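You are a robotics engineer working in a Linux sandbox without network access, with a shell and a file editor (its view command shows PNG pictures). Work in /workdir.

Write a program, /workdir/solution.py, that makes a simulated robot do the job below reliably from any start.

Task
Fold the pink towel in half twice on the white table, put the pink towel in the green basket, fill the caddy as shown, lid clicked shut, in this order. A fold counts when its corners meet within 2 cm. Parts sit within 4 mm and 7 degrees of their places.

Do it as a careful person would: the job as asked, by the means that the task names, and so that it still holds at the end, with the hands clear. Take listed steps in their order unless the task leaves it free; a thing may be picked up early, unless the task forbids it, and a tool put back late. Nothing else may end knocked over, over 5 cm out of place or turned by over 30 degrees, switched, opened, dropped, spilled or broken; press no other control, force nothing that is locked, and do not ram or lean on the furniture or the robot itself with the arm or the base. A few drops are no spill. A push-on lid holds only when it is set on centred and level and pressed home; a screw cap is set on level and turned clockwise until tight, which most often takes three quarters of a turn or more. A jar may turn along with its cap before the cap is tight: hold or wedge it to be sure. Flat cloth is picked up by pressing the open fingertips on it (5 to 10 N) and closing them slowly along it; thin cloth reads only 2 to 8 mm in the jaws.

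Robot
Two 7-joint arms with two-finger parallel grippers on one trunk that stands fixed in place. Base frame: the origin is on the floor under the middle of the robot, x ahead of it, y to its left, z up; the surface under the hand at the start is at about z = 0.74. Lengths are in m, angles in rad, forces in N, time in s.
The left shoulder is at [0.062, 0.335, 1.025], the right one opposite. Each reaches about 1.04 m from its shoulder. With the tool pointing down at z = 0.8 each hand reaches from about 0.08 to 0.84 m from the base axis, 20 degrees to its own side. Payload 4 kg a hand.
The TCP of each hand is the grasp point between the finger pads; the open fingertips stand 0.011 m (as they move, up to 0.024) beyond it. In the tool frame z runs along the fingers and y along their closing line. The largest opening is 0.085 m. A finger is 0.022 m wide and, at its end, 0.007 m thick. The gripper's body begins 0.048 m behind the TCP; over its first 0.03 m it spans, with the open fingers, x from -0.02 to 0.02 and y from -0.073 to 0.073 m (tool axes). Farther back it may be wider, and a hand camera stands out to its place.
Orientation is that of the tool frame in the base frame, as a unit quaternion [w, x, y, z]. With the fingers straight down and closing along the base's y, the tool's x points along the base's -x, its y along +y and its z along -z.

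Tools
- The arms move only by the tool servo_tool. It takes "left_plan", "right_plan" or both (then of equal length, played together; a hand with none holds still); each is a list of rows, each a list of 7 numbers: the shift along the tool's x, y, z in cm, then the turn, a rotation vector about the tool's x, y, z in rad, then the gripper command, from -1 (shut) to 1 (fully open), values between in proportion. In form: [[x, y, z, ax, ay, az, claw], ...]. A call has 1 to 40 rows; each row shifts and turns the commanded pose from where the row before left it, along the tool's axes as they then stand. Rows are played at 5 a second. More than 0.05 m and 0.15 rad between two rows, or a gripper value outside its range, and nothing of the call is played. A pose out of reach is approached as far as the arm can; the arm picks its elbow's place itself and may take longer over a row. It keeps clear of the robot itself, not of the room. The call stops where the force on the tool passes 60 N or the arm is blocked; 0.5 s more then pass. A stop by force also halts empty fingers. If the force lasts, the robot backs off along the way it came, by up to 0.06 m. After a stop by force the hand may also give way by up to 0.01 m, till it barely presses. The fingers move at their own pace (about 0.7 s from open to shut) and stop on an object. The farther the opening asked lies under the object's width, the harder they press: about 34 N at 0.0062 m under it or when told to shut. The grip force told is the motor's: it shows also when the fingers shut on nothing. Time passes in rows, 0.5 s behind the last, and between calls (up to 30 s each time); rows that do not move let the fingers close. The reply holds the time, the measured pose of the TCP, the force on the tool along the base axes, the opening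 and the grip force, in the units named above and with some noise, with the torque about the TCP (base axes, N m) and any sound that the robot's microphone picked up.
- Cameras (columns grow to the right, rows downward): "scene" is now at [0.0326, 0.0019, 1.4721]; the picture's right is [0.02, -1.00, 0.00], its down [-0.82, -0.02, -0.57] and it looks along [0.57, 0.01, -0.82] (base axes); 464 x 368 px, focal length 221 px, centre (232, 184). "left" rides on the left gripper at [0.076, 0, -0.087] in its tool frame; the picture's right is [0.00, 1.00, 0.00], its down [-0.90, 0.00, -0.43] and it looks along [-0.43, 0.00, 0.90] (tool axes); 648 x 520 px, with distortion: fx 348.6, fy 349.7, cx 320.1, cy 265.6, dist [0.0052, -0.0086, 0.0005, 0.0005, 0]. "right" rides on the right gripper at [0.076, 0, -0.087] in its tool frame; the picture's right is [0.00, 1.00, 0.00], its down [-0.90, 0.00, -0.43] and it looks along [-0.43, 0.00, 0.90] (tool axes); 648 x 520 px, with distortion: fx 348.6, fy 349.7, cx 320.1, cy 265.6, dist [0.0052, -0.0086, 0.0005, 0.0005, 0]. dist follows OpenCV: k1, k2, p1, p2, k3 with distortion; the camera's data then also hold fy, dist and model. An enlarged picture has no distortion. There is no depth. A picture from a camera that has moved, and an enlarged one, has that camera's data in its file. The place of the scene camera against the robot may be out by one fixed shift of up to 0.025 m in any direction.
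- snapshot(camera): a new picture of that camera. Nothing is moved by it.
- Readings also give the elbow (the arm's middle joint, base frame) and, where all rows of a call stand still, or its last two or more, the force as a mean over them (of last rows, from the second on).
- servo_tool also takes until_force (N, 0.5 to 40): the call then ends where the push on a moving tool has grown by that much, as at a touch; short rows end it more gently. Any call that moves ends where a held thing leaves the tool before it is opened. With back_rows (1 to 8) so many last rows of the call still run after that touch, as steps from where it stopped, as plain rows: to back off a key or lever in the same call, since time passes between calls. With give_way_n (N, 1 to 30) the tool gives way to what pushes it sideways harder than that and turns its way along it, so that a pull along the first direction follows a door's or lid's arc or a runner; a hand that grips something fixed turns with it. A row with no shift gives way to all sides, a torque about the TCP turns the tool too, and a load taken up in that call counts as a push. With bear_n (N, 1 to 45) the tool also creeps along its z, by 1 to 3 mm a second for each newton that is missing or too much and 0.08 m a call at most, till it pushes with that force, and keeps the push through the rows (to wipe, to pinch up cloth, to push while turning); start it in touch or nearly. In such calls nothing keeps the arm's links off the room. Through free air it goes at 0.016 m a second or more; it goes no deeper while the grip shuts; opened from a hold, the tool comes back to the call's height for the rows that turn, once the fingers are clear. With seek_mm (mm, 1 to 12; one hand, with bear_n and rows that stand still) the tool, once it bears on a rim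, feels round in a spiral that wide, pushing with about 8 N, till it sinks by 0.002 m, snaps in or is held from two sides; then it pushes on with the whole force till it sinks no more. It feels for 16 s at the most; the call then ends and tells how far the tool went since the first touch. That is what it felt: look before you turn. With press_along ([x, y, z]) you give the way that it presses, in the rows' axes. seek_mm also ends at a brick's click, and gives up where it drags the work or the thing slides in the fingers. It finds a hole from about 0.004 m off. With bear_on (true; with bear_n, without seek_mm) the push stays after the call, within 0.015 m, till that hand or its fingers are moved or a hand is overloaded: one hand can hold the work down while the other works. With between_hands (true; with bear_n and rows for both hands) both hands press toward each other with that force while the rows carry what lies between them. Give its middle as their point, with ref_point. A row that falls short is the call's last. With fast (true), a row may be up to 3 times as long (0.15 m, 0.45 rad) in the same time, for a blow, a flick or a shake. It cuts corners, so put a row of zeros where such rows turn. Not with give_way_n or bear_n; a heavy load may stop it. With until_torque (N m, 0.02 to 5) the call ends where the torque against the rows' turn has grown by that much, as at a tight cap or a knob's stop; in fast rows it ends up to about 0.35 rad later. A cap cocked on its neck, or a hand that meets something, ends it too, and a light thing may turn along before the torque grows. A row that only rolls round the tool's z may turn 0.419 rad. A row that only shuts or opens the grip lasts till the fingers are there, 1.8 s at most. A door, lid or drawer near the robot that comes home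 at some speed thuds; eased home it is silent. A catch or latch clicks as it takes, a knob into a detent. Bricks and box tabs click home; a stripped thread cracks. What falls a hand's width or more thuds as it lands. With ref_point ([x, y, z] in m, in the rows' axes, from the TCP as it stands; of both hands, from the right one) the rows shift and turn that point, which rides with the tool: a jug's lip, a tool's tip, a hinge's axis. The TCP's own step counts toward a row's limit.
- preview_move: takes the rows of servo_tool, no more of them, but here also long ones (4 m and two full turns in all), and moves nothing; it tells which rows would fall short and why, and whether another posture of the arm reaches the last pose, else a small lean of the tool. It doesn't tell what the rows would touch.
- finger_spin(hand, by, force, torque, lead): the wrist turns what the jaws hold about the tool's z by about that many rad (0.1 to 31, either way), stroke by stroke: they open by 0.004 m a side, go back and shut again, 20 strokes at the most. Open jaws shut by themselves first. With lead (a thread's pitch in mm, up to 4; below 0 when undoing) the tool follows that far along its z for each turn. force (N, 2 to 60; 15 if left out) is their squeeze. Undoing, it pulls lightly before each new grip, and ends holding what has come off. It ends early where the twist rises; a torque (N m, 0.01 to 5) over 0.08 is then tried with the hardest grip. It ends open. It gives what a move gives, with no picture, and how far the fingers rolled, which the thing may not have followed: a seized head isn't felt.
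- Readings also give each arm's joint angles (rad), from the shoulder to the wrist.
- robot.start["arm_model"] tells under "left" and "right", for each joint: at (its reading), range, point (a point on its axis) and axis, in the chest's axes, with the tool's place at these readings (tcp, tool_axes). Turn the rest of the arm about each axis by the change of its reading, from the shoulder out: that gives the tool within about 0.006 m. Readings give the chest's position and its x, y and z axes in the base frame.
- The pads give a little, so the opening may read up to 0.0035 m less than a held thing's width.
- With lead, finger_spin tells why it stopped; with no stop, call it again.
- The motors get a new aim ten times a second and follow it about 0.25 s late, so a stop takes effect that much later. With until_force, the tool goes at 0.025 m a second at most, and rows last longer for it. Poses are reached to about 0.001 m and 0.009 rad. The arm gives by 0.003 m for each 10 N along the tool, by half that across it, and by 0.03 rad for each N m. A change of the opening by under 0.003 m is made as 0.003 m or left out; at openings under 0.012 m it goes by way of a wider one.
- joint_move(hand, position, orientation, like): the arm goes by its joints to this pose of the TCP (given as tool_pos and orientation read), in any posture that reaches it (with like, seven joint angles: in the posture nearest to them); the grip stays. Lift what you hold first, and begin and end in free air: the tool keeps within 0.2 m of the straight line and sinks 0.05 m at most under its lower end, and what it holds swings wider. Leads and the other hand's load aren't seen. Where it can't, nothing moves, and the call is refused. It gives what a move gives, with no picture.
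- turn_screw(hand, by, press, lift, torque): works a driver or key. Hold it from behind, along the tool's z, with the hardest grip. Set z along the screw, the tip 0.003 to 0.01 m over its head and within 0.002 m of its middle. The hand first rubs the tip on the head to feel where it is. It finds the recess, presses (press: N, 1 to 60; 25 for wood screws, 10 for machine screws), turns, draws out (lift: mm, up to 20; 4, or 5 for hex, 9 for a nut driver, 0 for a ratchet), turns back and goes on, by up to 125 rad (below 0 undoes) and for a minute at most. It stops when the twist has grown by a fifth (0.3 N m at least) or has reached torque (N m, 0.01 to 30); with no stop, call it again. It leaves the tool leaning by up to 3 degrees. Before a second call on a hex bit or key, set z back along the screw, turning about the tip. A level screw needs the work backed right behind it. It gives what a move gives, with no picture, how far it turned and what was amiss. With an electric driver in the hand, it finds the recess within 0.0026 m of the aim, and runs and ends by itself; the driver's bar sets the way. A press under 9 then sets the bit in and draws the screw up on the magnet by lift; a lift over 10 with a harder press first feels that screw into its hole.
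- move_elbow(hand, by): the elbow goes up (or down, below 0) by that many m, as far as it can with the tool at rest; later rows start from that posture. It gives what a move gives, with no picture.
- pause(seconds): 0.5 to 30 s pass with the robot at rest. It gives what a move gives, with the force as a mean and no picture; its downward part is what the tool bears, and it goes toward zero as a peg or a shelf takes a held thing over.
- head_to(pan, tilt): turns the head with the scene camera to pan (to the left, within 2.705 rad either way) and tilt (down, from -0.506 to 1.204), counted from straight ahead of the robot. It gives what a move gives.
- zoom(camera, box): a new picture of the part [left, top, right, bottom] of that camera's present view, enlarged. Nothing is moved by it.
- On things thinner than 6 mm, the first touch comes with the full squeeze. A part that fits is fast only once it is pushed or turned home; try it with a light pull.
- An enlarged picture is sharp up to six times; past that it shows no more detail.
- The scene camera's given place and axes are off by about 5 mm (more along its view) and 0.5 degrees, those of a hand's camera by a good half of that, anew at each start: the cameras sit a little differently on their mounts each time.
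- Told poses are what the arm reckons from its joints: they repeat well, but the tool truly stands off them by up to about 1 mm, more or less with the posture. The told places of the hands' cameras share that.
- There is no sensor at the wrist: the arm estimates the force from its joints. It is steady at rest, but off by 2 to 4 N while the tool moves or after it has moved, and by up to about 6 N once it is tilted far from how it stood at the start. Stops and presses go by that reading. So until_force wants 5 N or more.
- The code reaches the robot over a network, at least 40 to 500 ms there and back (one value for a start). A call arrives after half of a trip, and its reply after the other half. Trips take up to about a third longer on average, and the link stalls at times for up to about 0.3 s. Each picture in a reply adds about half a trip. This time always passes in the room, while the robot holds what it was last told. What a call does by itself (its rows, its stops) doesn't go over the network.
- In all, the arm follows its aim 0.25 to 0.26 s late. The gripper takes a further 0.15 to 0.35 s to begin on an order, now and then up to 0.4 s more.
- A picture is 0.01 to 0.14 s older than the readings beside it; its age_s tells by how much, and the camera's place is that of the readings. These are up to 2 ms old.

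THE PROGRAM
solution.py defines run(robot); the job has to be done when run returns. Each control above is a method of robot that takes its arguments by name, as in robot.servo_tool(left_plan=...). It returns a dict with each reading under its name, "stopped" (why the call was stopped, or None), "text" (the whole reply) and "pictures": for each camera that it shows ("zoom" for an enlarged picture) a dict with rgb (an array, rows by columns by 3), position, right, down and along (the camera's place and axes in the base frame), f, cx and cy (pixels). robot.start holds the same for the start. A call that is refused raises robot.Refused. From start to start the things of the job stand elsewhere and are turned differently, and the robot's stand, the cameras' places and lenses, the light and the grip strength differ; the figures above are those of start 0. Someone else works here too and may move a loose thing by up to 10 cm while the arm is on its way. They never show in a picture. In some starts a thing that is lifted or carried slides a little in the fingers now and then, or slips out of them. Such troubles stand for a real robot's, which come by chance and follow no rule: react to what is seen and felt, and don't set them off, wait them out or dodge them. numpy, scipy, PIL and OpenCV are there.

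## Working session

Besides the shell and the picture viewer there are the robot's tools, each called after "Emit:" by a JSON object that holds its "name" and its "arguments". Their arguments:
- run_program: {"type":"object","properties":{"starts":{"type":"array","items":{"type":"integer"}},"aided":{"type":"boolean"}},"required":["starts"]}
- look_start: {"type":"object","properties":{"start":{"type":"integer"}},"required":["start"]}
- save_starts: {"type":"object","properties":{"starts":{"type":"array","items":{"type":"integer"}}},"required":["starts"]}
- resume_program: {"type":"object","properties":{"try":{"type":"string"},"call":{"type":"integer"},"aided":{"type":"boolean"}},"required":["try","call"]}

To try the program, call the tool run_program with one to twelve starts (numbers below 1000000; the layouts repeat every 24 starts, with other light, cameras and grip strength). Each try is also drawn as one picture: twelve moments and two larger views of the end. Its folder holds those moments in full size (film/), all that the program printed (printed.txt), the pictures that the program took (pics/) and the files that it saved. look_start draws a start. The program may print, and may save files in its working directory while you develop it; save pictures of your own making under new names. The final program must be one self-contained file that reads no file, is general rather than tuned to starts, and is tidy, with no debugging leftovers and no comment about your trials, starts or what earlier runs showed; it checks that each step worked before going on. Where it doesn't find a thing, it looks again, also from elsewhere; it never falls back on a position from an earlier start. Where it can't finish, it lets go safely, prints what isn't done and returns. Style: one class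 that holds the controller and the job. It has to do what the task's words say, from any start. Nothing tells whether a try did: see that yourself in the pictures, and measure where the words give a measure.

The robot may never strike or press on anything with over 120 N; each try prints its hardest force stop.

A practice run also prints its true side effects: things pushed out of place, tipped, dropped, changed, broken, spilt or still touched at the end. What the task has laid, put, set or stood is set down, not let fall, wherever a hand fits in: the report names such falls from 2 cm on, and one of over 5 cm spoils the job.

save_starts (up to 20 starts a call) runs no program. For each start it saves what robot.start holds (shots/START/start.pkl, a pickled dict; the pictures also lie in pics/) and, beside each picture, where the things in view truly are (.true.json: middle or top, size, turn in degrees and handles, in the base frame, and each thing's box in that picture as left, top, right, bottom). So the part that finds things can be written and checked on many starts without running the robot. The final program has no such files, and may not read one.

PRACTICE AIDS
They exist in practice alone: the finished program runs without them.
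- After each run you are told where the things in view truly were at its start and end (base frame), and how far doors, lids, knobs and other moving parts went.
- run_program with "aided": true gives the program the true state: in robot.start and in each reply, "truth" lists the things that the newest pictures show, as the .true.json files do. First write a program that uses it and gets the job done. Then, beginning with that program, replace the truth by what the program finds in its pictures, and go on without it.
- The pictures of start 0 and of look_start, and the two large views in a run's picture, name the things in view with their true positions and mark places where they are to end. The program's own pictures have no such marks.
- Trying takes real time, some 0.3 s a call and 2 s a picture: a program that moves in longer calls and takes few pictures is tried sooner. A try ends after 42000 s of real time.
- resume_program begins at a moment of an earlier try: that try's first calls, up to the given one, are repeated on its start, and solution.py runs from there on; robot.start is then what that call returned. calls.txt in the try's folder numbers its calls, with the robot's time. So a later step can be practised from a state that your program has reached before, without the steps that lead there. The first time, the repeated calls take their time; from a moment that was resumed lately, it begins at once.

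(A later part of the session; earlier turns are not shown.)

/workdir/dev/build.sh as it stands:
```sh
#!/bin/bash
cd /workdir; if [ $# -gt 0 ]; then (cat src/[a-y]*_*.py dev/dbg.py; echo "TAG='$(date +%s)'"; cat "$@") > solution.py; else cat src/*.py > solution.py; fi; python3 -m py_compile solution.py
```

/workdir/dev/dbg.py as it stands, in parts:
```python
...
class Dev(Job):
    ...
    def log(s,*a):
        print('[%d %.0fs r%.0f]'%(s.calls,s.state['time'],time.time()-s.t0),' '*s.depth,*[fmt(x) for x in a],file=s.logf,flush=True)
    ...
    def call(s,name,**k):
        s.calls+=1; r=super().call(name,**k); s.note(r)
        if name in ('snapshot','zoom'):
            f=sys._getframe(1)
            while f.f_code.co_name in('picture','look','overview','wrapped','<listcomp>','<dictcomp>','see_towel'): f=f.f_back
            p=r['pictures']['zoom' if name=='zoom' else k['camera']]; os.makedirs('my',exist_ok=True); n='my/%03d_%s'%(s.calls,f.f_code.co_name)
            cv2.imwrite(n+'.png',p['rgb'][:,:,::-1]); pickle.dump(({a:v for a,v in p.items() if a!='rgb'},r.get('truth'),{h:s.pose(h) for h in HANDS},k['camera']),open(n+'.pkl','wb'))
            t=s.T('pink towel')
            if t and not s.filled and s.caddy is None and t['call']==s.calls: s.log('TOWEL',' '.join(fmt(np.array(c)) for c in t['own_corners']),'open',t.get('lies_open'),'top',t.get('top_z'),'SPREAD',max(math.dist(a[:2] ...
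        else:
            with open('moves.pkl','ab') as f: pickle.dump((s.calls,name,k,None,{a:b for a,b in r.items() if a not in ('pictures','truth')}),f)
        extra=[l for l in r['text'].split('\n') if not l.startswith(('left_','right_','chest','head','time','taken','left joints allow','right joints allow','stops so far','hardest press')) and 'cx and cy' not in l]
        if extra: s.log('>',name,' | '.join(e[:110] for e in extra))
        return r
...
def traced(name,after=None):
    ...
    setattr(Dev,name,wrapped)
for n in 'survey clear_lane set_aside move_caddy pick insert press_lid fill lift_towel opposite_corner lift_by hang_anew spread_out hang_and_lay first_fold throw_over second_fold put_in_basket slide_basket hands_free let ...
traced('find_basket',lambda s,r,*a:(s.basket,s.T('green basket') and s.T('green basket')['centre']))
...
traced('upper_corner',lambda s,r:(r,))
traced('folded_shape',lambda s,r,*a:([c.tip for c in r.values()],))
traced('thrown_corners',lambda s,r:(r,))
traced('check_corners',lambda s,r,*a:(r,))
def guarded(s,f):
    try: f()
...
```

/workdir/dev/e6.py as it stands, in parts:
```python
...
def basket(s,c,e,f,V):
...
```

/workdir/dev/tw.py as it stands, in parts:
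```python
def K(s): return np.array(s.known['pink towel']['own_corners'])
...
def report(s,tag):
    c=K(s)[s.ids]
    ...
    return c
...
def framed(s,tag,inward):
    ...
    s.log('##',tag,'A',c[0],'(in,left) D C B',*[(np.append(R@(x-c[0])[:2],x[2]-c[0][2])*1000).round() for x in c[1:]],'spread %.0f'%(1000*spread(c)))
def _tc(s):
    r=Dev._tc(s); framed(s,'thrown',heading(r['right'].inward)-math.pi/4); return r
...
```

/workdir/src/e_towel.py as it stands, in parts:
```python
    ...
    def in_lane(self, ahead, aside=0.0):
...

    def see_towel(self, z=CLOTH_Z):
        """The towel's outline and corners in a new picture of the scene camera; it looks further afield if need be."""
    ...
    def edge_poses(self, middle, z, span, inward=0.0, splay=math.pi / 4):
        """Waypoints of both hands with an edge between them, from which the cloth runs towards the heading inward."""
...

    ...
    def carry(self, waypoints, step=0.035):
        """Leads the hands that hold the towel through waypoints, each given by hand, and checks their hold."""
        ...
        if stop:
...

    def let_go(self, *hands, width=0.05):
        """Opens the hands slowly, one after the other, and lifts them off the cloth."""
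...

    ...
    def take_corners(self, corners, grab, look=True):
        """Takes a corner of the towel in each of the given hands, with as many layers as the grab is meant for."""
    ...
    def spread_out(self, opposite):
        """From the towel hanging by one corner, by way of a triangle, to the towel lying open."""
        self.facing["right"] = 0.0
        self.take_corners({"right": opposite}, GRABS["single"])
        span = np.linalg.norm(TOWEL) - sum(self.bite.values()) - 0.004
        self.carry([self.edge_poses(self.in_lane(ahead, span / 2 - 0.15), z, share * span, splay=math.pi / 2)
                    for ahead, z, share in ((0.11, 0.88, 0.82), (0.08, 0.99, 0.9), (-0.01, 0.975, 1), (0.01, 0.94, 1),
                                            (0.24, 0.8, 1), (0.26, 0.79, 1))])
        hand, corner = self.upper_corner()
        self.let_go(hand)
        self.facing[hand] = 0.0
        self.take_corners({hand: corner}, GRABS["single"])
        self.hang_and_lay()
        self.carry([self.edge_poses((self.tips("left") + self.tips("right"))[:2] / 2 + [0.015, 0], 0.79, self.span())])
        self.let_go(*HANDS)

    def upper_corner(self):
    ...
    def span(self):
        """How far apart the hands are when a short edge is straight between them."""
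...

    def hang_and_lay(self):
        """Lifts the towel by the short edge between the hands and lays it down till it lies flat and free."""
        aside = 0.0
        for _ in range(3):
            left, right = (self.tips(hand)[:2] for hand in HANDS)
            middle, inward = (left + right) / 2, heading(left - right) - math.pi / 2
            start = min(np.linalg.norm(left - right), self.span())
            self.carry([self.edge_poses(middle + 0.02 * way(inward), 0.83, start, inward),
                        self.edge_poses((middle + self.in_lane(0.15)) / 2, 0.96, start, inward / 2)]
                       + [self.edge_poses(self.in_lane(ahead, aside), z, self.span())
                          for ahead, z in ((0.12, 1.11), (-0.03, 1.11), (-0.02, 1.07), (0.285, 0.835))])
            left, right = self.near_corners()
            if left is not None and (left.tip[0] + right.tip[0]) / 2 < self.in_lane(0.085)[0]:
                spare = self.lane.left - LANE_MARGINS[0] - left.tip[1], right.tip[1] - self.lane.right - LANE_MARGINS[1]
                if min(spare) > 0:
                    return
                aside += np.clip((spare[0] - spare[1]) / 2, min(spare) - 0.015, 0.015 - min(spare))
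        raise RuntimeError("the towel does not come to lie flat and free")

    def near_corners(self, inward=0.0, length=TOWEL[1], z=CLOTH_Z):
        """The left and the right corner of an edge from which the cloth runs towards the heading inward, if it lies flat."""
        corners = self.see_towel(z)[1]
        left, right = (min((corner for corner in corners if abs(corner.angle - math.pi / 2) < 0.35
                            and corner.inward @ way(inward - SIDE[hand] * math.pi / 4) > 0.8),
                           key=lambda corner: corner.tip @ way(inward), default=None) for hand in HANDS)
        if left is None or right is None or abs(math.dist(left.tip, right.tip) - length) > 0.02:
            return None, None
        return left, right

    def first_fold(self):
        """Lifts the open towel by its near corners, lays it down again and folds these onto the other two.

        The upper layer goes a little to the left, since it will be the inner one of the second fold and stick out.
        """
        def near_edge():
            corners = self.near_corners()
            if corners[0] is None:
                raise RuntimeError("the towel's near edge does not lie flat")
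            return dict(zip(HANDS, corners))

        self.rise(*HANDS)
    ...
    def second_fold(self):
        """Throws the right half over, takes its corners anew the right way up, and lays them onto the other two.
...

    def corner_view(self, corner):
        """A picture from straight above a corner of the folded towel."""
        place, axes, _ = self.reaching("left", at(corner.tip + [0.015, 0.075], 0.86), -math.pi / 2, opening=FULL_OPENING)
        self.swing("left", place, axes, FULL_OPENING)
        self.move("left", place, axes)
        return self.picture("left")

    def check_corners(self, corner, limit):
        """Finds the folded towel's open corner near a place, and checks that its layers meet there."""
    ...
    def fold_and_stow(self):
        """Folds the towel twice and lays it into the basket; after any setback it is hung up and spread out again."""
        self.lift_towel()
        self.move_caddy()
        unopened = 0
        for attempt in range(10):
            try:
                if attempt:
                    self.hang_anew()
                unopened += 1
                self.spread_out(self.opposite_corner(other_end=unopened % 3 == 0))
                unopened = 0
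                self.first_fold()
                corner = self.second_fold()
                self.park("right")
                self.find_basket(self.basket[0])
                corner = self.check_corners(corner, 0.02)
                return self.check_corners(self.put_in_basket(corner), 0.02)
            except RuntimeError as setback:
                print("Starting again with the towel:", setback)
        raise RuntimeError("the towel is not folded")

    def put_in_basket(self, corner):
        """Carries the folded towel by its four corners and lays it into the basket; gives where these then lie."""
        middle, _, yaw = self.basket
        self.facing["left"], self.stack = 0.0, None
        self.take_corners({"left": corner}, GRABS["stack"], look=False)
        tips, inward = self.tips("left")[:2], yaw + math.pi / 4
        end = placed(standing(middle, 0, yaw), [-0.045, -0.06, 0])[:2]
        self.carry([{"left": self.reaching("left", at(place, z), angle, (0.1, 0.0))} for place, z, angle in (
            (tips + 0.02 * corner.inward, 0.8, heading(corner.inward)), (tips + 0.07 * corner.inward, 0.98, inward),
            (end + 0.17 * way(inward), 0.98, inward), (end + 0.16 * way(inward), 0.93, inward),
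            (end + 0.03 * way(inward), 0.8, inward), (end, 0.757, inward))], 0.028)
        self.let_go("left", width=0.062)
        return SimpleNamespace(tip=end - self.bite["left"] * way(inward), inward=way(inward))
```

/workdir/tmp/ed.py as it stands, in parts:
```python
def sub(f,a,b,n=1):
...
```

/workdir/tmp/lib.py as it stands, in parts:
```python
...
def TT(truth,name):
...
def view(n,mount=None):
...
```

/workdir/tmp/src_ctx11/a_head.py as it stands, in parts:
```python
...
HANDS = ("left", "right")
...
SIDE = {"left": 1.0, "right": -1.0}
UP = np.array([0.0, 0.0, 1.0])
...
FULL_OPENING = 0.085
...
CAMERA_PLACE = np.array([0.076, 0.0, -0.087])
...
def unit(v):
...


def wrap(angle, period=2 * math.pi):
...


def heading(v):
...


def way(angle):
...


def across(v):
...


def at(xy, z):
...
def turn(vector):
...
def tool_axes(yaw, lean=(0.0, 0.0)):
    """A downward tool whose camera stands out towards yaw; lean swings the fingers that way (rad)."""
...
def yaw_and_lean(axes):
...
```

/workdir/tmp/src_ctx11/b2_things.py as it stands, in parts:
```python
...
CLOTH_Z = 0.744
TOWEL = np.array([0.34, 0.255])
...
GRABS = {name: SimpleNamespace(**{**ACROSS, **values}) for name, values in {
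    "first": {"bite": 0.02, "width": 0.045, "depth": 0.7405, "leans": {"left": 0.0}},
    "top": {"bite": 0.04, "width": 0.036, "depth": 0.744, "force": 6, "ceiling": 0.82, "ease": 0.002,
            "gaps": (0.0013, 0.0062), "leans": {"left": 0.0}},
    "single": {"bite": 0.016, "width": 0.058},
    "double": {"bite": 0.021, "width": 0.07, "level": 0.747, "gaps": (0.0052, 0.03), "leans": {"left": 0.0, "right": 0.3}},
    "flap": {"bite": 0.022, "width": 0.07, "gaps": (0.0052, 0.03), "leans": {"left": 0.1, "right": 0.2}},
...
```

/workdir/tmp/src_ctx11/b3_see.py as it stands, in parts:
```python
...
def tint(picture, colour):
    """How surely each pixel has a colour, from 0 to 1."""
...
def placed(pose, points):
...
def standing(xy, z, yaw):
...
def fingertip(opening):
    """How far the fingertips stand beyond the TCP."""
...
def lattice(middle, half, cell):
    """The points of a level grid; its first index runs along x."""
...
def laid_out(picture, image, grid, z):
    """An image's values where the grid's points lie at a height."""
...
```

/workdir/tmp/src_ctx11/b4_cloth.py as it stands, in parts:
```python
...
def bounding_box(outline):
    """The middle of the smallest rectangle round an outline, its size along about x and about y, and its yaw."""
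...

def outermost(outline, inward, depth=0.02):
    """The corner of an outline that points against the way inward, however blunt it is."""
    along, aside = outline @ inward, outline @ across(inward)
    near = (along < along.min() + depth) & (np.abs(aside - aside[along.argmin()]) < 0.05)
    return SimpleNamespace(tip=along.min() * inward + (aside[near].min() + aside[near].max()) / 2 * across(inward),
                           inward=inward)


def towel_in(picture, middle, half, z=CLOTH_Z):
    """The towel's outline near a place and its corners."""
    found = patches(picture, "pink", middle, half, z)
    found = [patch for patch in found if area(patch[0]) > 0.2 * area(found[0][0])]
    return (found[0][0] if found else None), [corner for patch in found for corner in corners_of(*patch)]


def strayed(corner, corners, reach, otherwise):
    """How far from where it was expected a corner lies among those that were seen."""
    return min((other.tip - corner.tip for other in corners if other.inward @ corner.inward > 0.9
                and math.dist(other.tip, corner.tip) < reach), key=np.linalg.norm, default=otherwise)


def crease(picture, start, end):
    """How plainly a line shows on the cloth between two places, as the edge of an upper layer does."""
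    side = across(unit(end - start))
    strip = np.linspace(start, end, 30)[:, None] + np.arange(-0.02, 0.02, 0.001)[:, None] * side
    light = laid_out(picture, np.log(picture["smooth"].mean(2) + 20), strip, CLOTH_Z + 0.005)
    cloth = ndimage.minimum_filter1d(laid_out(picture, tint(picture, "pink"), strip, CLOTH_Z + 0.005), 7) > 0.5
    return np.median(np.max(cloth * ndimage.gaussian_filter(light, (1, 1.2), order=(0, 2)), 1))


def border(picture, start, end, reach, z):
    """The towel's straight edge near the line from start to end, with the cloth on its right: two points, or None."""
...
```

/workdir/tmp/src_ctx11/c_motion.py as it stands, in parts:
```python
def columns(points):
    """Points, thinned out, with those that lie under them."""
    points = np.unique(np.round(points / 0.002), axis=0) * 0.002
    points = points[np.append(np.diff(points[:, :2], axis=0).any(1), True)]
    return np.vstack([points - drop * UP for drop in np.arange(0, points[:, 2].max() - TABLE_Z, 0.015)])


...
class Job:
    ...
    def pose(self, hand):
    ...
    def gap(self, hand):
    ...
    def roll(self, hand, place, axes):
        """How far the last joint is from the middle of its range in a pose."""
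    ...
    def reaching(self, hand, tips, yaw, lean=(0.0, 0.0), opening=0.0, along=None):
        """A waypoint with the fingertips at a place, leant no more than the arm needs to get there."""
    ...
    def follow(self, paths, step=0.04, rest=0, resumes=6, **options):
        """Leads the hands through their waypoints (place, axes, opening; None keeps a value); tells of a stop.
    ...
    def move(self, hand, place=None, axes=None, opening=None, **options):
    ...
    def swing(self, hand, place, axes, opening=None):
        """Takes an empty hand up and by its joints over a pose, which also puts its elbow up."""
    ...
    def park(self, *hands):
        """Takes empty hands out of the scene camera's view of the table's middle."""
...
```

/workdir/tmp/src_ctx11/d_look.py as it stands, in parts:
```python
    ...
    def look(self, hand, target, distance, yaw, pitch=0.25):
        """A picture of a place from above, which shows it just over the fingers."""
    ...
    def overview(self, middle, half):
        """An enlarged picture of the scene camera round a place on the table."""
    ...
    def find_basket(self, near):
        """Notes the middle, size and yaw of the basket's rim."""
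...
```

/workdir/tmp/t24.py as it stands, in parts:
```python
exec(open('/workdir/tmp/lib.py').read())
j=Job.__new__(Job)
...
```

View /workdir/tmp/m.png

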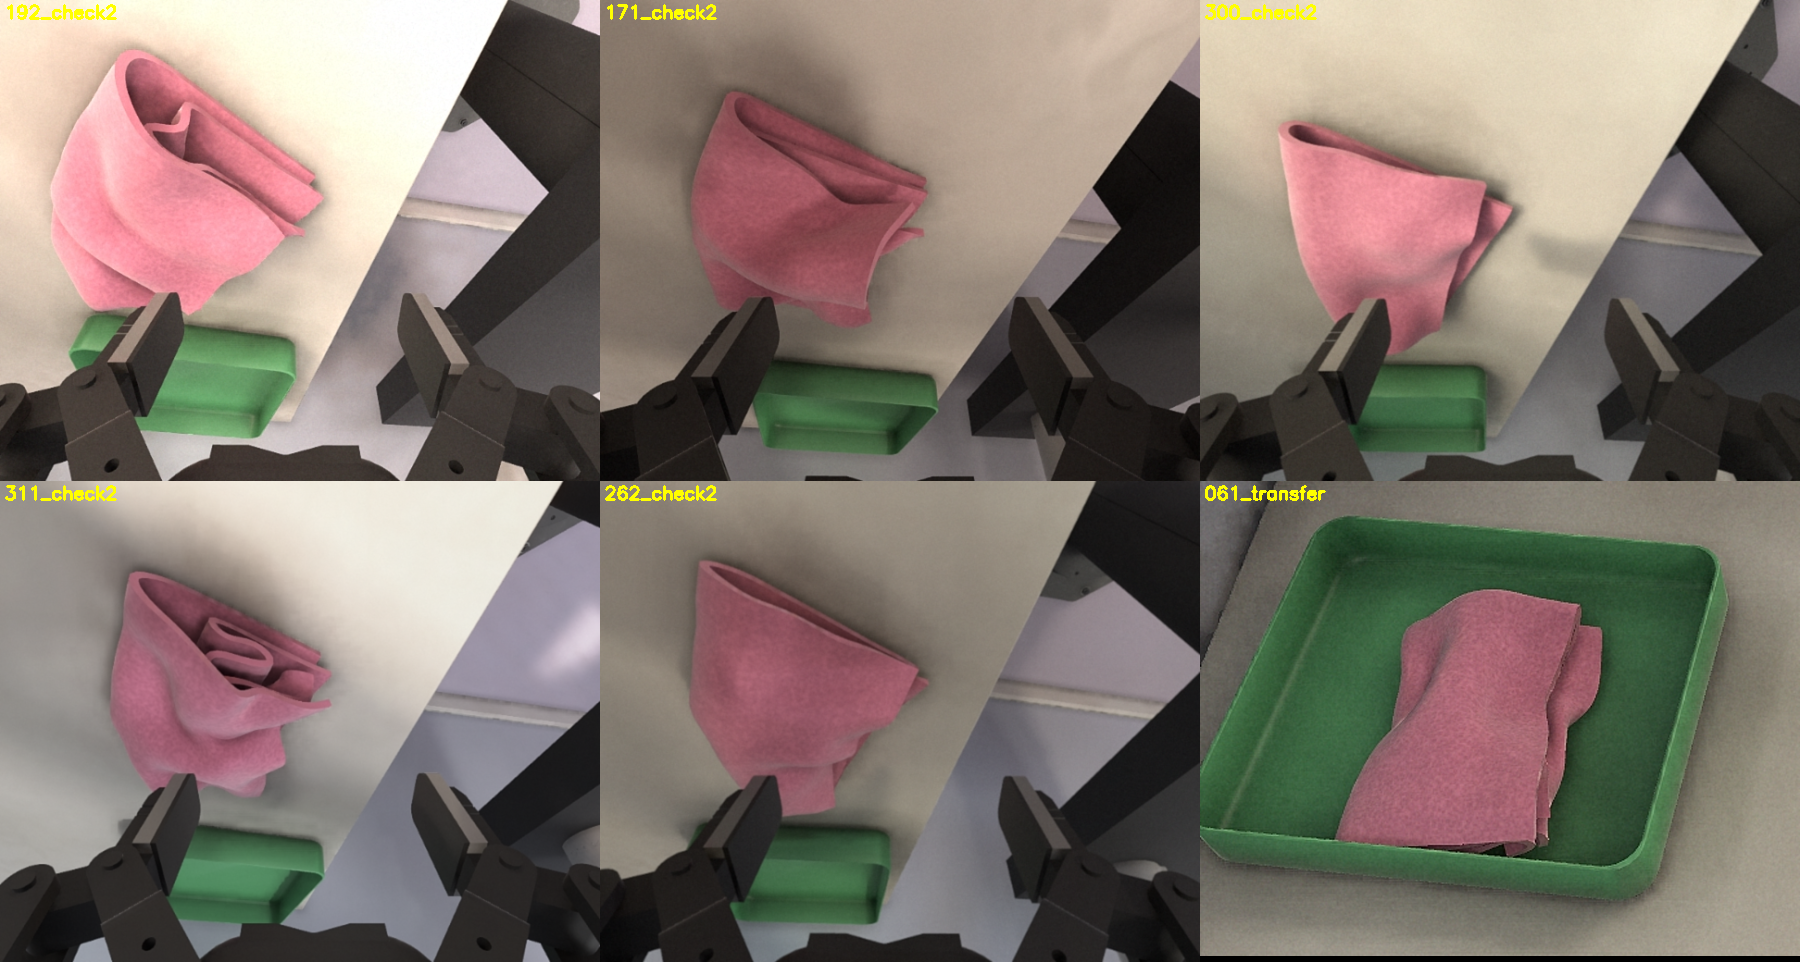

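```bash
cd /workdir && cp -r src tmp/src_ctx12 && cat tmp/ed.py && python3 - <<'E'
exec(open('tmp/ed.py').read())
f='src/e_towel.py'; t=open(f).read()
a=t.index('    def hang_and_lay(self):'); b=t.index('    def corner_view(self, corner):')
t=t[:a]+'''    def hang_and_lay(self):
        """Lifts the towel by the short edge between the hands and lays it down till it lies flat and free.

        Drawn away from the robot it shows its other edge; drawn back, the edge between the hands lies flat too.
        """
        def through(*stations):
            return [self.edge_poses(self.in_lane(ahead, aside), z, self.span()) for ahead, z in stations]

        aside = 0.0
        for _ in range(3):
            left, right = (self.tips(hand)[:2] for hand in HANDS)
            middle, inward = (left + right) / 2, heading(left - right) - math.pi / 2
            start = min(np.linalg.norm(left - right), self.span())
            self.carry([self.edge_poses(middle + 0.02 * way(inward), 0.83, start, inward),
                        self.edge_poses((middle + self.in_lane(0.15)) / 2, 0.96, start, inward / 2)]
                       + through((0.12, 1.11), (-0.03, 1.11), (-0.02, 1.07), (0.285, 0.835)))
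            left, right = self.near_corners()
            if left is not None and (left.tip[0] + right.tip[0]) / 2 < self.in_lane(0.085)[0]:
                break
        else:
            raise RuntimeError("the towel does not come to lie flat")
        self.carry(through((0.2, 0.97), (0.22, 1.1), (0.35, 1.1)))
        self.call("pause", seconds=1.0)
        self.carry(through((0.345, 1.07), (0.22, 0.985), (0.05, 0.83), (0.0, 0.768)), 0.03)
        self.let_go("right", "left")

    def near_corners(self):
        """The left and the right corner of the open towel's near edge, if that lies flat."""
        corners = self.see_towel()[1]
        left, right = (min((corner for corner in corners if abs(corner.angle - math.pi / 2) < 0.35
                            and corner.inward @ way(-SIDE[hand] * math.pi / 4) > 0.8),
                           key=lambda corner: corner.tip[0], default=None) for hand in HANDS)
        if left is None or right is None or abs(math.dist(left.tip, right.tip) - TOWEL[1]) > 0.025:
            return None, None
        return left, right

    def rectangle(self, middle, size, z):
        """The corners of the towel, which has to lie as a rectangle of that size; counter-clockwise from the near left.

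        It takes two pictures with the hand turned differently, so that the way its camera sits cancels out.
        """
        self.park("right")
        found, turns = [], []
        for yaw in (0.4, -math.pi / 2):
            picture = self.look("left", at(middle, z), 0.16 + 0.75 * max(size), yaw)
            corners, fullness = quadrangle(picture, middle, z)
            sides = np.linalg.norm(corners - np.roll(corners, 1, 0), axis=1)
            if fullness < 0.95 or np.abs(sides - np.tile(size, 2)).max() > 0.025:
                raise RuntimeError("the towel does not lie as an even rectangle")
            middle = corners.mean(0)
            found.append(corners @ [1, 1j])
            turns.append(np.exp(1j * yaw_and_lean(self.pose("left")[1])[0]))
        corners = (found[0] * turns[1] - found[1] * turns[0]) / (turns[1] - turns[0])
        return np.column_stack([corners.real, corners.imag])

    def fold(self, plan, corners):
        """Pinches the towel along its middle, lifts it so that both halves hang, and lays these down on each other."""
        def waypoints(place, z, drag, lean=0.0):
            return {hand: self.reaching(hand, at(place + aside * across(way(drag)), z), drag + facing, -lean * way(drag))
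                    for hand, (aside, facing) in plan.hands.items()}

        upper, lower = (corners[list(numbers)].mean(0) for numbers in plan.meeting)
        drag, middle = heading(lower - upper) + plan.skew, corners.mean(0)
        middle = middle + (((upper + lower) / 2 - middle) @ way(drag) - plan.lead) * way(drag)
        self.facing = {hand: 0.0 for hand in HANDS}
        self.take_corners({hand: SimpleNamespace(tip=middle + aside * across(way(drag)), inward=way(drag + facing))
                           for hand, (aside, facing) in plan.hands.items()}, GRABS[plan.grab], look=False)
        end, length = self.in_lane(*plan.end), plan.hanging
        self.carry([waypoints(middle, 0.8, drag), waypoints(middle, 0.78 + length, drag),
                    waypoints(end - 1.48 * length * way(plan.drag), 0.77 + length, plan.drag)], 0.02)
        self.call("pause", seconds=1.0)
        self.carry([waypoints(end - back * length * way(plan.drag), 0.755 + up * length, plan.drag, share * plan.lean)
                    for back, up, share in ((1.42, 0.97, 0), (0.97, 0.77, 0.4), (0.58, 0.45, 0.75), (0.2, 0.13, 1), (0, 0, 1))],
                   0.02)
        starts = {hand: self.pose(hand) for hand in plan.hands}
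        self.follow({hand: [(place + 0.008 * plan.lean * UP, None, self.gap(hand) + 0.022),
                            (place + 0.008 * plan.lean * UP + 1e-4 * UP, None, None),
                            (place + 0.008 * plan.lean * UP + 2e-4 * UP, None, None),
                            (place - 0.05 * axes[:, 2], None, None)] for hand, (place, axes) in starts.items()}, step=0.01)
        return self.rectangle(end - 0.45 * length * way(plan.drag), plan.size, plan.level)

'''+t[b:]
t=t.replace('''        self.hang_and_lay()
        self.carry([self.edge_poses((self.tips("left") + self.tips("right"))[:2] / 2 + [0.015, 0], 0.79, self.span())])
        self.let_go(*HANDS)
''','''        self.hang_and_lay()
''')
t=t.replace('''                self.first_fold()
                corner = self.second_fold()
                self.park("right")
                self.find_basket(self.basket[0])
                corner = self.check_corners(corner, 0.02)
                return self.check_corners(self.put_in_basket(corner), 0.02)
''','''                return self.fold_twice()
''')
a=t.index('    def put_in_basket(self, corner):')
t=t[:a]+'''    def fold_twice(self):
        corners = self.rectangle(self.in_lane(0.16), TOWEL, CLOTH_Z)
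        for plan in FOLDS:
            corners = self.fold(plan, corners)
            self.stack = corner_at(corners, 1)
        self.find_basket(self.basket[0])
        corner = self.check_corners(self.stack, 0.02)
        self.check_corners(self.put_in_basket(corner), 0.02)

    def put_in_basket(self, corner):
        """Carries the folded towel by its four corners and lays it into the basket; gives where these then lie."""
        middle, _, yaw = self.basket
        self.facing["left"], self.stack = 0.0, None
        self.take_corners({"left": corner}, GRABS["stack"], look=False)
        tips, inward = self.tips("left"), yaw + math.pi / 4
        end = placed(standing(middle, 0, yaw), [-0.075, -0.065, 0])[:2] + self.bite["left"] * way(inward)
        self.carry([{"left": self.reaching("left", at(place, z), angle)} for place, z, angle in (
            (tips[:2], 0.8, heading(corner.inward)), (tips[:2] + 0.04 * corner.inward, 0.95, inward),
            (end + 0.11 * way(inward), 0.95, inward), (end + 0.11 * way(inward), 0.9, inward),
            (end + 0.02 * way(inward), 0.8, inward), (end, tips[2] + 0.006, inward))], 0.025)
        self.let_go("left", width=GRABS["stack"].width)
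        return SimpleNamespace(tip=end - self.bite["left"] * way(inward), inward=way(inward))
'''
open(f,'w').write(t)
f='src/b2_things.py'; t=open(f).read()
a=t.index('    "double": {'); b=t.index('def columns(')
t=t[:a]+'''    "one layer": {"bite": 0.0, "width": 0.045, "gaps": (0.002, 0.03), "leans": {"left": 0.0, "right": 0.0}},
    "two layers": {"bite": 0.0, "width": 0.06, "gaps": (0.008, 0.03), "leans": {"left": 0.0}},
    "stack": {"bite": 0.05, "width": 0.075, "ceiling": 0.79, "gaps": (0.014, 0.04), "leans": {"left": 0.0}}}.items()}
LANE_MARGINS = (0.042, 0.022)
HELD_GAP = 0.0013
HANGING_LENGTH = 0.405

# The folds. meeting: the corners of the half that ends on top, and those that come under them; hands: how far to the
# side each one pinches, and where its camera faces; lead and skew: how far the pinch is shifted and turned, since the
# lower layers fall behind round the bend in which they are laid down; hanging: how far the halves hang down; drag,
# lean and end: the heading in which they are laid, how the hands lean and where they stop; size and level: the result.
FOLDS = (
    SimpleNamespace(meeting=((0, 1), (2, 3)), hands={"left": (0.085, math.pi / 2), "right": (-0.085, -math.pi / 2)},
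                    grab="one layer", lead=0.005, skew=0.018, hanging=0.155, drag=0.0, lean=0.0, end=(0.26, 0.0),
                    size=np.array([0.168, 0.258]), level=0.748),
    SimpleNamespace(meeting=((1,), (0,)), hands={"left": (0.0, -math.pi / 2)},
                    grab="two layers", lead=0.006, skew=0.0, hanging=0.105, drag=math.pi / 2, lean=0.7, end=(0.18, 0.05),
                    size=np.array([0.17, 0.125]), level=0.755))


'''+t[b:]
open(f,'w').write(t)
f='src/b4_cloth.py'; t=open(f).read()
a=t.index('def outermost('); b=t.index('def towel_in(')
t=t[:a]+t[b:]
a=t.index('def strayed('); b=t.index('def crease(')
t=t[:a]+t[b:]
t+='''

def meeting_point(first, second):
    """Where two lines, each given by two points, cross."""
    along = np.linalg.solve(np.column_stack([first[1] - first[0], second[0] - second[1]]), second[0] - first[0])[0]
    return first[0] + along * (first[1] - first[0])


def quadrangle(picture, near, z):
    """Where the towel's four edges meet, counter-clockwise from the near left, and how much of that the cloth fills."""
    outline = towel_in(picture, near, 0.3, z)[0]
    if outline is None:
        raise RuntimeError("the towel is not to be seen")
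    middle, size, yaw = bounding_box(outline)
    corners = middle + (size / 2 * [[-1, 1], [-1, -1], [1, -1], [1, 1]]) @ turn([0, 0, yaw])[:2, :2].T
    for reach in (0.035, 0.012):
        edges = [border(picture, 0.94 * corners[k] + 0.06 * corners[k - 1], 0.06 * corners[k] + 0.94 * corners[k - 1], reach, z)
                 for k in range(4)]
        if any(edge is None for edge in edges):
            raise RuntimeError("the towel's edges are not straight")
        corners = np.array([meeting_point(edges[k], edges[k - 3]) for k in range(4)])
    grid = lattice(middle, size.max(), 0.002)
    inside = np.all([(grid - edge[0]) @ across(edge[1] - edge[0]) < 0 for edge in edges], axis=0)
    seen = laid_out(picture, picture["open"], grid, z) > 0.99
    cloth = laid_out(picture, tint(picture, "pink"), grid, z) > 0.5
    return corners, np.sum(seen & cloth & inside) / np.sum(seen & (cloth | inside))


def corner_at(corners, number):
    return SimpleNamespace(tip=corners[number], inward=unit(sum(unit(corners[number - k] - corners[number]) for k in (1, 3))))
'''
open(f,'w').write(t)
sub('dev/dbg.py'," first_fold throw_over second_fold put_in_basket"," put_in_basket")
sub('dev/dbg.py',"traced('folded_shape',lambda s,r,*a:([c.tip for c in r.values()],))\ntraced('thrown_corners',lambda s,r:(r,))\n","traced('rectangle',lambda s,r,*a:(list(r),'sides',np.linalg.norm(r-np.roll(r,1,0),axis=1)))\n")
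t=open('dev/tw.py').read(); open('dev/tw.py','w').write(t[:t.index('def _tc(s)')])
E
cat src/b3_see.py | head -80; grep -n "def prepared" -A28 src/*.py | head -90
```

```text
def sub(f,a,b,n=1):
    p='/workdir/src/'+f if '/' not in f else f; s=open(p).read()
    assert s.count(a)>=1,(f,a)
    assert n!=1 or s.count(a)==1,(f,a,s.count(a))
    open(p,'w').write(s.replace(a,b))
def method(f,name,new):
    import re
    p='/workdir/src/'+f if '/' not in f else f; s=open(p).read()
    m=re.search(r'^( *)def '+name+r'\(',s,re.M); ind=m[1]
    o=s.index('\n',m.end())+1
    e=re.search(r'^ {0,%d}[^ \n]'%len(ind),s[o:],re.M)
    end=o+e.start() if e else len(s)
    tail=s[m.start():end]; trail=tail[len(tail.rstrip('\n')):]
    open(p,'w').write(s[:m.start()]+(new.strip('\n')+trail if new.strip() else '')+s[end:])
def remounted(picture, mount):
    """The picture with its camera shifted and turned, in the camera's own axes."""
    axes = camera_axes(picture)
    right, down, along = turn(mount[3:]) @ axes
    return {**picture, "position": picture["position"] + mount[:3] @ axes, "right": right, "down": down, "along": along}


def prepared(picture):
    """The picture, smoothed and with the light's colour taken out, and with nothing hidden yet."""
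    raw = cv2.GaussianBlur(picture["rgb"].astype(np.float32), (0, 0), 0.8)
    some = raw[::4, ::4].reshape(-1, 3)
    grey = some[(some.max(1) > 70) & (some.max(1) < 250) & (some.min(1) > 0.68 * some.max(1))]
    cast = np.median(grey / grey.mean(1, keepdims=True), 0) if len(grey) > 100 else np.ones(3)
    burnt = np.clip((raw - 235) / 18, 0, 1)
    balanced = np.minimum(raw / cast + burnt * np.maximum(raw - raw / cast, 0), 255).astype(np.float32)
    return {**picture, "position": np.array(picture["position"], float), "smooth": raw, "tints": {},
            "hsv": cv2.cvtColor(balanced / 255, cv2.COLOR_RGB2HSV), "open": np.ones(raw.shape[:2], np.float32)}


def tint(picture, colour):
    """How surely each pixel has a colour, from 0 to 1."""
    if colour not in picture["tints"]:
        first, last, palest, deepest = COLOURS[colour]
        hue, saturation, value = np.moveaxis(picture["hsv"], 2, 0)
        off = np.abs(wrap(hue - (first + last) / 2, 360)) - (last - first) / 2
        palest = palest * (1 - 0.55 * np.clip((value - 0.94) / 0.05, 0, 1))
        margin = np.minimum.reduce([-off / 5, (saturation - palest) / 0.08, (deepest - saturation) / 0.08,
                                    (saturation * value - 0.035) / 0.03])
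        picture["tints"][colour] = np.clip(0.5 + margin, 0, 1).astype(np.float32)
    return picture["tints"][colour]


def placed(pose, points):
    return pose[0] + np.asarray(points, float) @ pose[1].T


def composed(pose, other):
    return placed(pose, other[0]), pose[1] @ other[1]


def inverse(pose):
    return -pose[0] @ pose[1], pose[1].T


def standing(xy, z, yaw):
    return at(xy, z), turn([0, 0, yaw])


def shadow(picture, bodies, margin=0):
    """The pixels that convex bodies (points of the base frame) cover."""
    mask = np.zeros(picture["open"].shape, np.uint8)
    for body in bodies:
        pixels = project(picture, body)
        pixels = pixels[pixels[:, 0] > -5000]
        if len(pixels) > 2:
            hull = cv2.convexHull(np.round(pixels * 8).astype(np.int32))
            cv2.fillConvexPoly(mask, hull, 1, shift=3)
            if margin:
                cv2.polylines(mask, [hull], True, 1, 2 * margin, shift=3)
    return mask > 0


def hidden(picture, bodies, margin=4):
    return {**picture, "open": picture["open"] * ~shadow(picture, bodies, margin)}


def fingertip(opening):
    """How far the fingertips stand beyond the TCP."""
    return 0.011 + 0.92 * (math.sqrt(0.05714 ** 2 - (opening / 2 - 0.0049) ** 2) - 0.04304)


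def block(xs, ys, zs):
    return np.array([(x, y, z) for x in xs for y in ys for z in zs], float)


def fingers(opening):
    """The gripper as convex bodies in the tool frame."""
    inner, tip = opening / 2, fingertip(opening)
    bodies = [block((-0.02, 0.02), (-0.04, 0.04), (-0.11, -0.069))]
    for side in (1, -1):
src/b3_see.py:8:def prepared(picture):
src/b3_see.py-9-    """The picture, smoothed and with the light's colour taken out, and with nothing hidden yet."""
src/b3_see.py-10-    raw = cv2.GaussianBlur(picture["rgb"].astype(np.float32), (0, 0), 0.8)
src/b3_see.py-11-    some = raw[::4, ::4].reshape(-1, 3)
src/b3_see.py-12-    grey = some[(some.max(1) > 70) & (some.max(1) < 250) & (some.min(1) > 0.68 * some.max(1))]
src/b3_see.py-13-    cast = np.median(grey / grey.mean(1, keepdims=True), 0) if len(grey) > 100 else np.ones(3)
src/b3_see.py-14-    burnt = np.clip((raw - 235) / 18, 0, 1)
src/b3_see.py-15-    balanced = np.minimum(raw / cast + burnt * np.maximum(raw - raw / cast, 0), 255).astype(np.float32)
src/b3_see.py-16-    return {**picture, "position": np.array(picture["position"], float), "smooth": raw, "tints": {},
src/b3_see.py-17-            "hsv": cv2.cvtColor(balanced / 255, cv2.COLOR_RGB2HSV), "open": np.ones(raw.shape[:2], np.float32)}
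src/b3_see.py-18-
src/b3_see.py-19-
src/b3_see.py-20-def tint(picture, colour):
src/b3_see.py-21-    """How surely each pixel has a colour, from 0 to 1."""
src/b3_see.py-22-    if colour not in picture["tints"]:
src/b3_see.py-23-        first, last, palest, deepest = COLOURS[colour]
src/b3_see.py-24-        hue, saturation, value = np.moveaxis(picture["hsv"], 2, 0)
src/b3_see.py-25-        off = np.abs(wrap(hue - (first + last) / 2, 360)) - (last - first) / 2
src/b3_see.py-26-        palest = palest * (1 - 0.55 * np.clip((value - 0.94) / 0.05, 0, 1))
src/b3_see.py-27-        margin = np.minimum.reduce([-off / 5, (saturation - palest) / 0.08, (deepest - saturation) / 0.08,
src/b3_see.py-28-                                    (saturation * value - 0.035) / 0.03])
src/b3_see.py-29-        picture["tints"][colour] = np.clip(0.5 + margin, 0, 1).astype(np.float32)
src/b3_see.py-30-    return picture["tints"][colour]
src/b3_see.py-31-
src/b3_see.py-32-
src/b3_see.py-33-def placed(pose, points):
src/b3_see.py-34-    return pose[0] + np.asarray(points, float) @ pose[1].T
src/b3_see.py-35-
src/b3_see.py-36-Traceback (most recent call last):
  File "<stdin>", line 125, in <module>
ValueError: substring not found
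```

```bash
cd /workdir && python3 - <<'E'
exec(open('tmp/ed.py').read())
f='src/b2_things.py'; t=open(f).read()
a=t.index('    "double": {')
t=t[:a]+'''    "one layer": {"bite": 0.0, "width": 0.045, "gaps": (0.002, 0.03), "leans": {"left": 0.0, "right": 0.0}},
    "two layers": {"bite": 0.0, "width": 0.06, "gaps": (0.008, 0.03), "leans": {"left": 0.0}},
    "stack": {"bite": 0.05, "width": 0.075, "ceiling": 0.79, "gaps": (0.014, 0.04), "leans": {"left": 0.0}}}.items()}
LANE_MARGINS = (0.042, 0.022)
HELD_GAP = 0.0013
HANGING_LENGTH = 0.405

# The folds. meeting: the corners of the half that ends on top, and those that come under them; hands: how far to the
# side each one pinches, and where its camera faces; lead and skew: how far the pinch is shifted and turned, since the
# lower layers fall behind round the bend in which they are laid down; hanging: how far the halves hang down; drag,
# lean and end: the heading in which they are laid, how the hands lean and where they stop; size and level: the result.
FOLDS = (
    SimpleNamespace(meeting=((0, 1), (2, 3)), hands={"left": (0.085, math.pi / 2), "right": (-0.085, -math.pi / 2)},
                    grab="one layer", lead=0.005, skew=0.018, hanging=0.155, drag=0.0, lean=0.0, end=(0.26, 0.0),
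                    size=np.array([0.168, 0.258]), level=0.748),
    SimpleNamespace(meeting=((1,), (0,)), hands={"left": (0.0, -math.pi / 2)},
                    grab="two layers", lead=0.006, skew=0.0, hanging=0.105, drag=math.pi / 2, lean=0.7, end=(0.18, 0.05),
                    size=np.array([0.17, 0.125]), level=0.755))
'''
open(f,'w').write(t)
f='src/b4_cloth.py'; t=open(f).read()
a=t.index('def outermost('); b=t.index('def towel_in(')
t=t[:a]+t[b:]
a=t.index('def strayed('); b=t.index('def crease(')
t=t[:a]+t[b:]
t+='''

def meeting_point(first, second):
    """Where two lines, each given by two points, cross."""
    along = np.linalg.solve(np.column_stack([first[1] - first[0], second[0] - second[1]]), second[0] - first[0])[0]
    return first[0] + along * (first[1] - first[0])


def quadrangle(picture, near, z):
    """Where the towel's four edges meet, counter-clockwise from the near left, and how well the cloth fills that."""
    outline = towel_in(picture, near, 0.3, z)[0]
    if outline is None:
        raise RuntimeError("the towel is not to be seen")
    middle, size, yaw = bounding_box(outline)
    corners = middle + (size / 2 * [[-1, 1], [-1, -1], [1, -1], [1, 1]]) @ turn([0, 0, yaw])[:2, :2].T
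    for reach in (0.035, 0.012):
        edges = [border(picture, *np.array([[0.94, 0.06], [0.06, 0.94]]) @ corners[[k, k - 1]], reach, z) for k in range(4)]
        if any(edge is None for edge in edges):
            raise RuntimeError("the towel's edges are not straight")
        corners = np.array([meeting_point(edges[k], edges[k - 3]) for k in range(4)])
    grid = lattice(middle, size.max(), 0.002)
    inside = np.all([(grid - edge[0]) @ across(edge[1] - edge[0]) < 0 for edge in edges], axis=0)
    seen = laid_out(picture, picture["open"], grid, z) > 0.99
    cloth = laid_out(picture, tint(picture, "pink"), grid, z) > 0.5
    return corners, np.sum(seen & cloth & inside) / np.sum(seen & (cloth | inside))


def corner_at(corners, number):
    return SimpleNamespace(tip=corners[number], inward=unit(sum(unit(corners[number - k] - corners[number]) for k in (1, 3))))
'''
open(f,'w').write(t)
sub('dev/dbg.py'," first_fold throw_over second_fold put_in_basket"," put_in_basket")
sub('dev/dbg.py',"traced('folded_shape',lambda s,r,*a:([c.tip for c in r.values()],))\ntraced('thrown_corners',lambda s,r:(r,))\n","traced('rectangle',lambda s,r,*a:(list(r),'sides',np.linalg.norm(r-np.roll(r,1,0),axis=1)))\n")
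t=open('dev/tw.py').read(); open('dev/tw.py','w').write(t[:t.index('def _tc(s)')])
E
tail -c 300 src/b4_cloth.py | cat -A | tail -3; head -3 src/c_motion.py | cat -A; grep -n "def lattice" -A12 src/*.py
cat >> dev/tw.py <<'E'
def state0(s):
    s.lane=SimpleNamespace(left=.1814,right=-.1678,front=.3682,middle=np.array([.5182,-.0052])); s.basket=(np.array([.4766,.3131]),np.array([.2167,.2461]),-.083); s.scene_shift=np.array([-0.021,0.002])
    s.bite={h:0.016 for h in HANDS}
def peek(s,target,yaw,elev,dist,lean=0.0):
    """camera on the side yaw of the target"""
    axes=tool_axes(yaw,-lean*way(yaw)); cam=target+dist*at(math.cos(elev)*way(yaw),math.sin(elev))
    tips=cam-axes@(CAMERA_PLACE-[0,0,fingertip(FULL_OPENING)])
    w=s.reaching('left',tips,yaw,-lean*way(yaw),FULL_OPENING)
    if s.tips('left')[2]<0.95 and abs(wrap(yaw_and_lean(s.pose('left')[1])[0]-yaw))<1.2: s.move('left',*w)
    else: s.swing('left',*w); s.move('left',*w)
    place,axes=s.pose('left'); d=(target-place)@axes-CAMERA_PLACE; z=d@[-0.43,0,0.9]
    u,v=320+349*d[1]/z,265+349*(d@[-0.9,0,-0.43])/z; u,v=np.clip(u,90,558),np.clip(v,72,448)
    s.call('zoom',camera='left',box=[float(u-90),float(v-72),float(u+90),float(v+72)])
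def rect_err(s,r,tag):
    c=K(s); s.log('##',tag,'seen-true',*[((min(r,key=lambda p:math.dist(p,x[:2]))-x[:2])*1000).round() for x in c[s.ids]],'sides',(np.linalg.norm(r-np.roll(r,1,0),axis=1)*1000).round())
def name_flat(s):
    c=K(s); o=np.argsort(c[:,0]); l=max(o[:2],key=lambda i:c[i,1]); s.ids=[3-l,l,l^1,3-(l^1)]   # A far left, D near left, C near right, B far right
    s.log('## flat',*c[s.ids])
def watch_folds(s,peeks=True):
    rect,fold,check=s.rectangle,s.fold,s.check_corners
    def rect2(middle,size,z):
        try: r=rect(middle,size,z)
        finally:
            if size is TOWEL: name_flat(s)
            elif size is FOLDS[0].size: report(s,'fold1')
            else: framed(s,'fold2',0.0)
        rect_err(s,r,'rect'); return r
    def check2(c,limit):
        try: c=check(c,limit)
        finally:
            if s.stack is None or math.dist(c.tip,s.basket[0])<0.15: framed(s,'basket',heading(c.inward)-math.pi/4)
        if peeks:
            out=heading(-c.inward); t=at(c.tip+0.008*c.inward,0.755)
            for yaw,elev,dist in ((out+1.15,0.75,0.3),(out+0.5,0.65,0.27)): peek(s,t,yaw,elev,dist)
            s.park('left'); s.overview(c.tip,0.07)
        return c
    s.rectangle=rect2; s.check_corners=check2
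E
cat > dev/t1.py <<'E'
def run(robot):
    s=Dev(robot); state0(s); watch_folds(s)
    def go():
        through=lambda *st:[s.edge_poses(s.in_lane(a),z,s.span()) for a,z in st]
        s.carry(through((0.2, 0.97), (0.22, 1.1), (0.35, 1.1)))
        s.call("pause", seconds=1.0)
        s.carry(through((0.345, 1.07), (0.22, 0.985), (0.05, 0.83), (0.0, 0.768)), 0.03)
        s.let_go("right", "left")
        s.fold_twice()
    guarded(s,go)
E
dev/build.sh dev/tw.py dev/t1.py && python3 tmp/names.py; python3 - <<'E'
exec(open('/workdir/tmp/lib.py').read())
import time
for n,z in (('runs/057_start0/my/007_go',0.744),('runs/057_start0/my/028_go',0.748),('runs/057_start0/my/042_go',0.755)):
    p=view(n); t=time.time()
    try: print(quadrangle(p,np.array([0.52,0]),z),time.time()-t)
    except Exception as e: print(repr(e))
    print(TT(p['truth'],'pink towel')['own_corners'])
E
```

```text
$
def corner_at(corners, number):$
    return SimpleNamespace(tip=corners[number], inward=unit(sum(unit(corners[number - k] - corners[number]) for k in (1, 3))))$
def columns(points):$
    """Points, thinned out, with those that lie under them."""$
    points = np.unique(np.round(points / 0.002), axis=0) * 0.002$
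src/b3_see.py:88:def lattice(middle, half, cell):
src/b3_see.py-89-    """The points of a level grid; its first index runs along x."""
src/b3_see.py-90-    steps = [np.arange(-h, h + cell / 2, cell) for h in np.broadcast_to(half, 2)]
src/b3_see.py-91-    return np.stack(np.meshgrid(middle[0] + steps[0], middle[1] + steps[1], indexing="ij"), -1)
src/b3_see.py-92-
src/b3_see.py-93-
src/b3_see.py-94-def laid_out(picture, image, grid, z):
src/b3_see.py-95-    """An image's values where the grid's points lie at a height."""
src/b3_see.py-96-    return sample(image, project(picture, np.dstack([grid, np.full(grid.shape[:2], z)])))
src/b3_see.py-97-
src/b3_see.py-98-
src/b3_see.py-99-def best_votes(grid, yaws, ballots, count):
src/b3_see.py-100-    """The best places and yaws; ballots(yaw) gives maps over the grid, each with the offset at which it is read."""
undefined set()
unknown attrs set()
unused {'on_plane', 'state9', 'name_corners', 'TAG', 'RUN'} {'snap', 'work'}
(array([[ 0.4394,  0.1271],
       [ 0.466 , -0.1335],
       [ 0.7443, -0.0976],
       [ 0.7516,  0.1682]]), np.float64(0.976747705033794)) 0.19110822677612305
[[0.651, -0.081, 0.749], [0.683, 0.169, 0.756], [0.421, 0.125, 0.743], [0.448, -0.132, 0.743]]
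(array([[ 0.4512,  0.1277],
       [ 0.4565, -0.1397],
       [ 0.6365, -0.1314],
       [ 0.6343,  0.1292]]), np.float64(0.9782020814553798)) 0.12712645530700684
[[0.481, -0.128, 0.743], [0.474, 0.126, 0.743], [0.436, 0.121, 0.743], [0.44, -0.138, 0.743]]
(array([[ 0.4246,  0.044 ],
       [ 0.4567, -0.0855],
       [ 0.6351, -0.0776],
       [ 0.6073,  0.0607]]), np.float64(0.9422651059791205)) 0.10438108444213867
[[0.447, -0.085, 0.763], [0.47, -0.074, 0.743], [0.434, -0.048, 0.743], [0.431, -0.082, 0.764]]
```

Emit:
{"name": "resume_program", "arguments": {"try": "046_start0", "call": 119, "aided": true}}

```text
start 0: the program ran to its end; ended at 564 s after 98 calls; force stops 0; side effects: towel basket was pushed out of place; picture: runs/060_start0/film.png
truly, at the start (base frame, m): pink towel middle [0.487, -0.048, 0.757], its own corners [[0.515, -0.036, 0.743], [0.418, 0.044, 0.744], [0.443, -0.177, 0.743], [0.621, -0.115, 0.744]], 42% lying open; white table top [0.73, -0.31, 0.74], turned -90.0 degrees; green basket top [0.473, 0.22, 0.744], turned -94.0 degrees; wash caddy middle [0.661, -0.01, 0.758], turned -83.0 degrees; blue soap dish middle [0.439, -0.246, 0.754], turned -102.0 degrees; yellow soap middle [0.416, -0.356, 0.757], turned -102.0 degrees; red tooth mug middle [0.657, -0.263, 0.788], turned 134.0 degrees; toothpaste tube middle [0.496, -0.453, 0.802], turned -17.0 degrees; wooden comb middle [0.559, -0.389, 0.819], turned -102.0 degrees; orange toothbrush middle [0.61, -0.415, 0.833], turned -102.0 degrees; soap dish lid middle [0.532, -0.256, 0.755], turned -96.0 degrees; grey toiletries tray middle [0.521, -0.319, 0.762], turned -102.0 degrees; green basket middle [0.473, 0.22, 0.76], turned -94.0 degrees; wash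 caddy leaflet middle [0.867, -0.018, 0.873], turned -95.0 degrees
truly, at the end (base frame, m): pink towel middle [0.488, 0.326, 0.758], its own corners [[0.397, 0.279, 0.762], [0.419, 0.267, 0.747], [0.412, 0.262, 0.753], [0.412, 0.255, 0.756]], 26% lying open; white table top [0.73, -0.31, 0.74], turned -90.0 degrees; green basket top [0.477, 0.311, 0.744], turned -94.0 degrees; wash caddy middle [0.435, -0.66, 0.758], turned -90.0 degrees; blue soap dish middle [0.439, -0.246, 0.754], turned -102.0 degrees; yellow soap middle [0.416, -0.356, 0.757], turned -102.0 degrees; red tooth mug middle [0.585, -0.58, 0.784], turned 45.0 degrees; toothpaste tube middle [0.496, -0.453, 0.802], turned -17.0 degrees; wooden comb middle [0.558, -0.388, 0.819], turned -102.0 degrees; orange toothbrush middle [0.61, -0.415, 0.833], turned -102.0 degrees; soap dish lid middle [0.532, -0.256, 0.755], turned -96.0 degrees; green basket middle [0.477, 0.311, 0.76], turned -94.0 degrees; grey toiletries tray middle [0.521, -0.319, 0.762], turned -102.0 degrees
```

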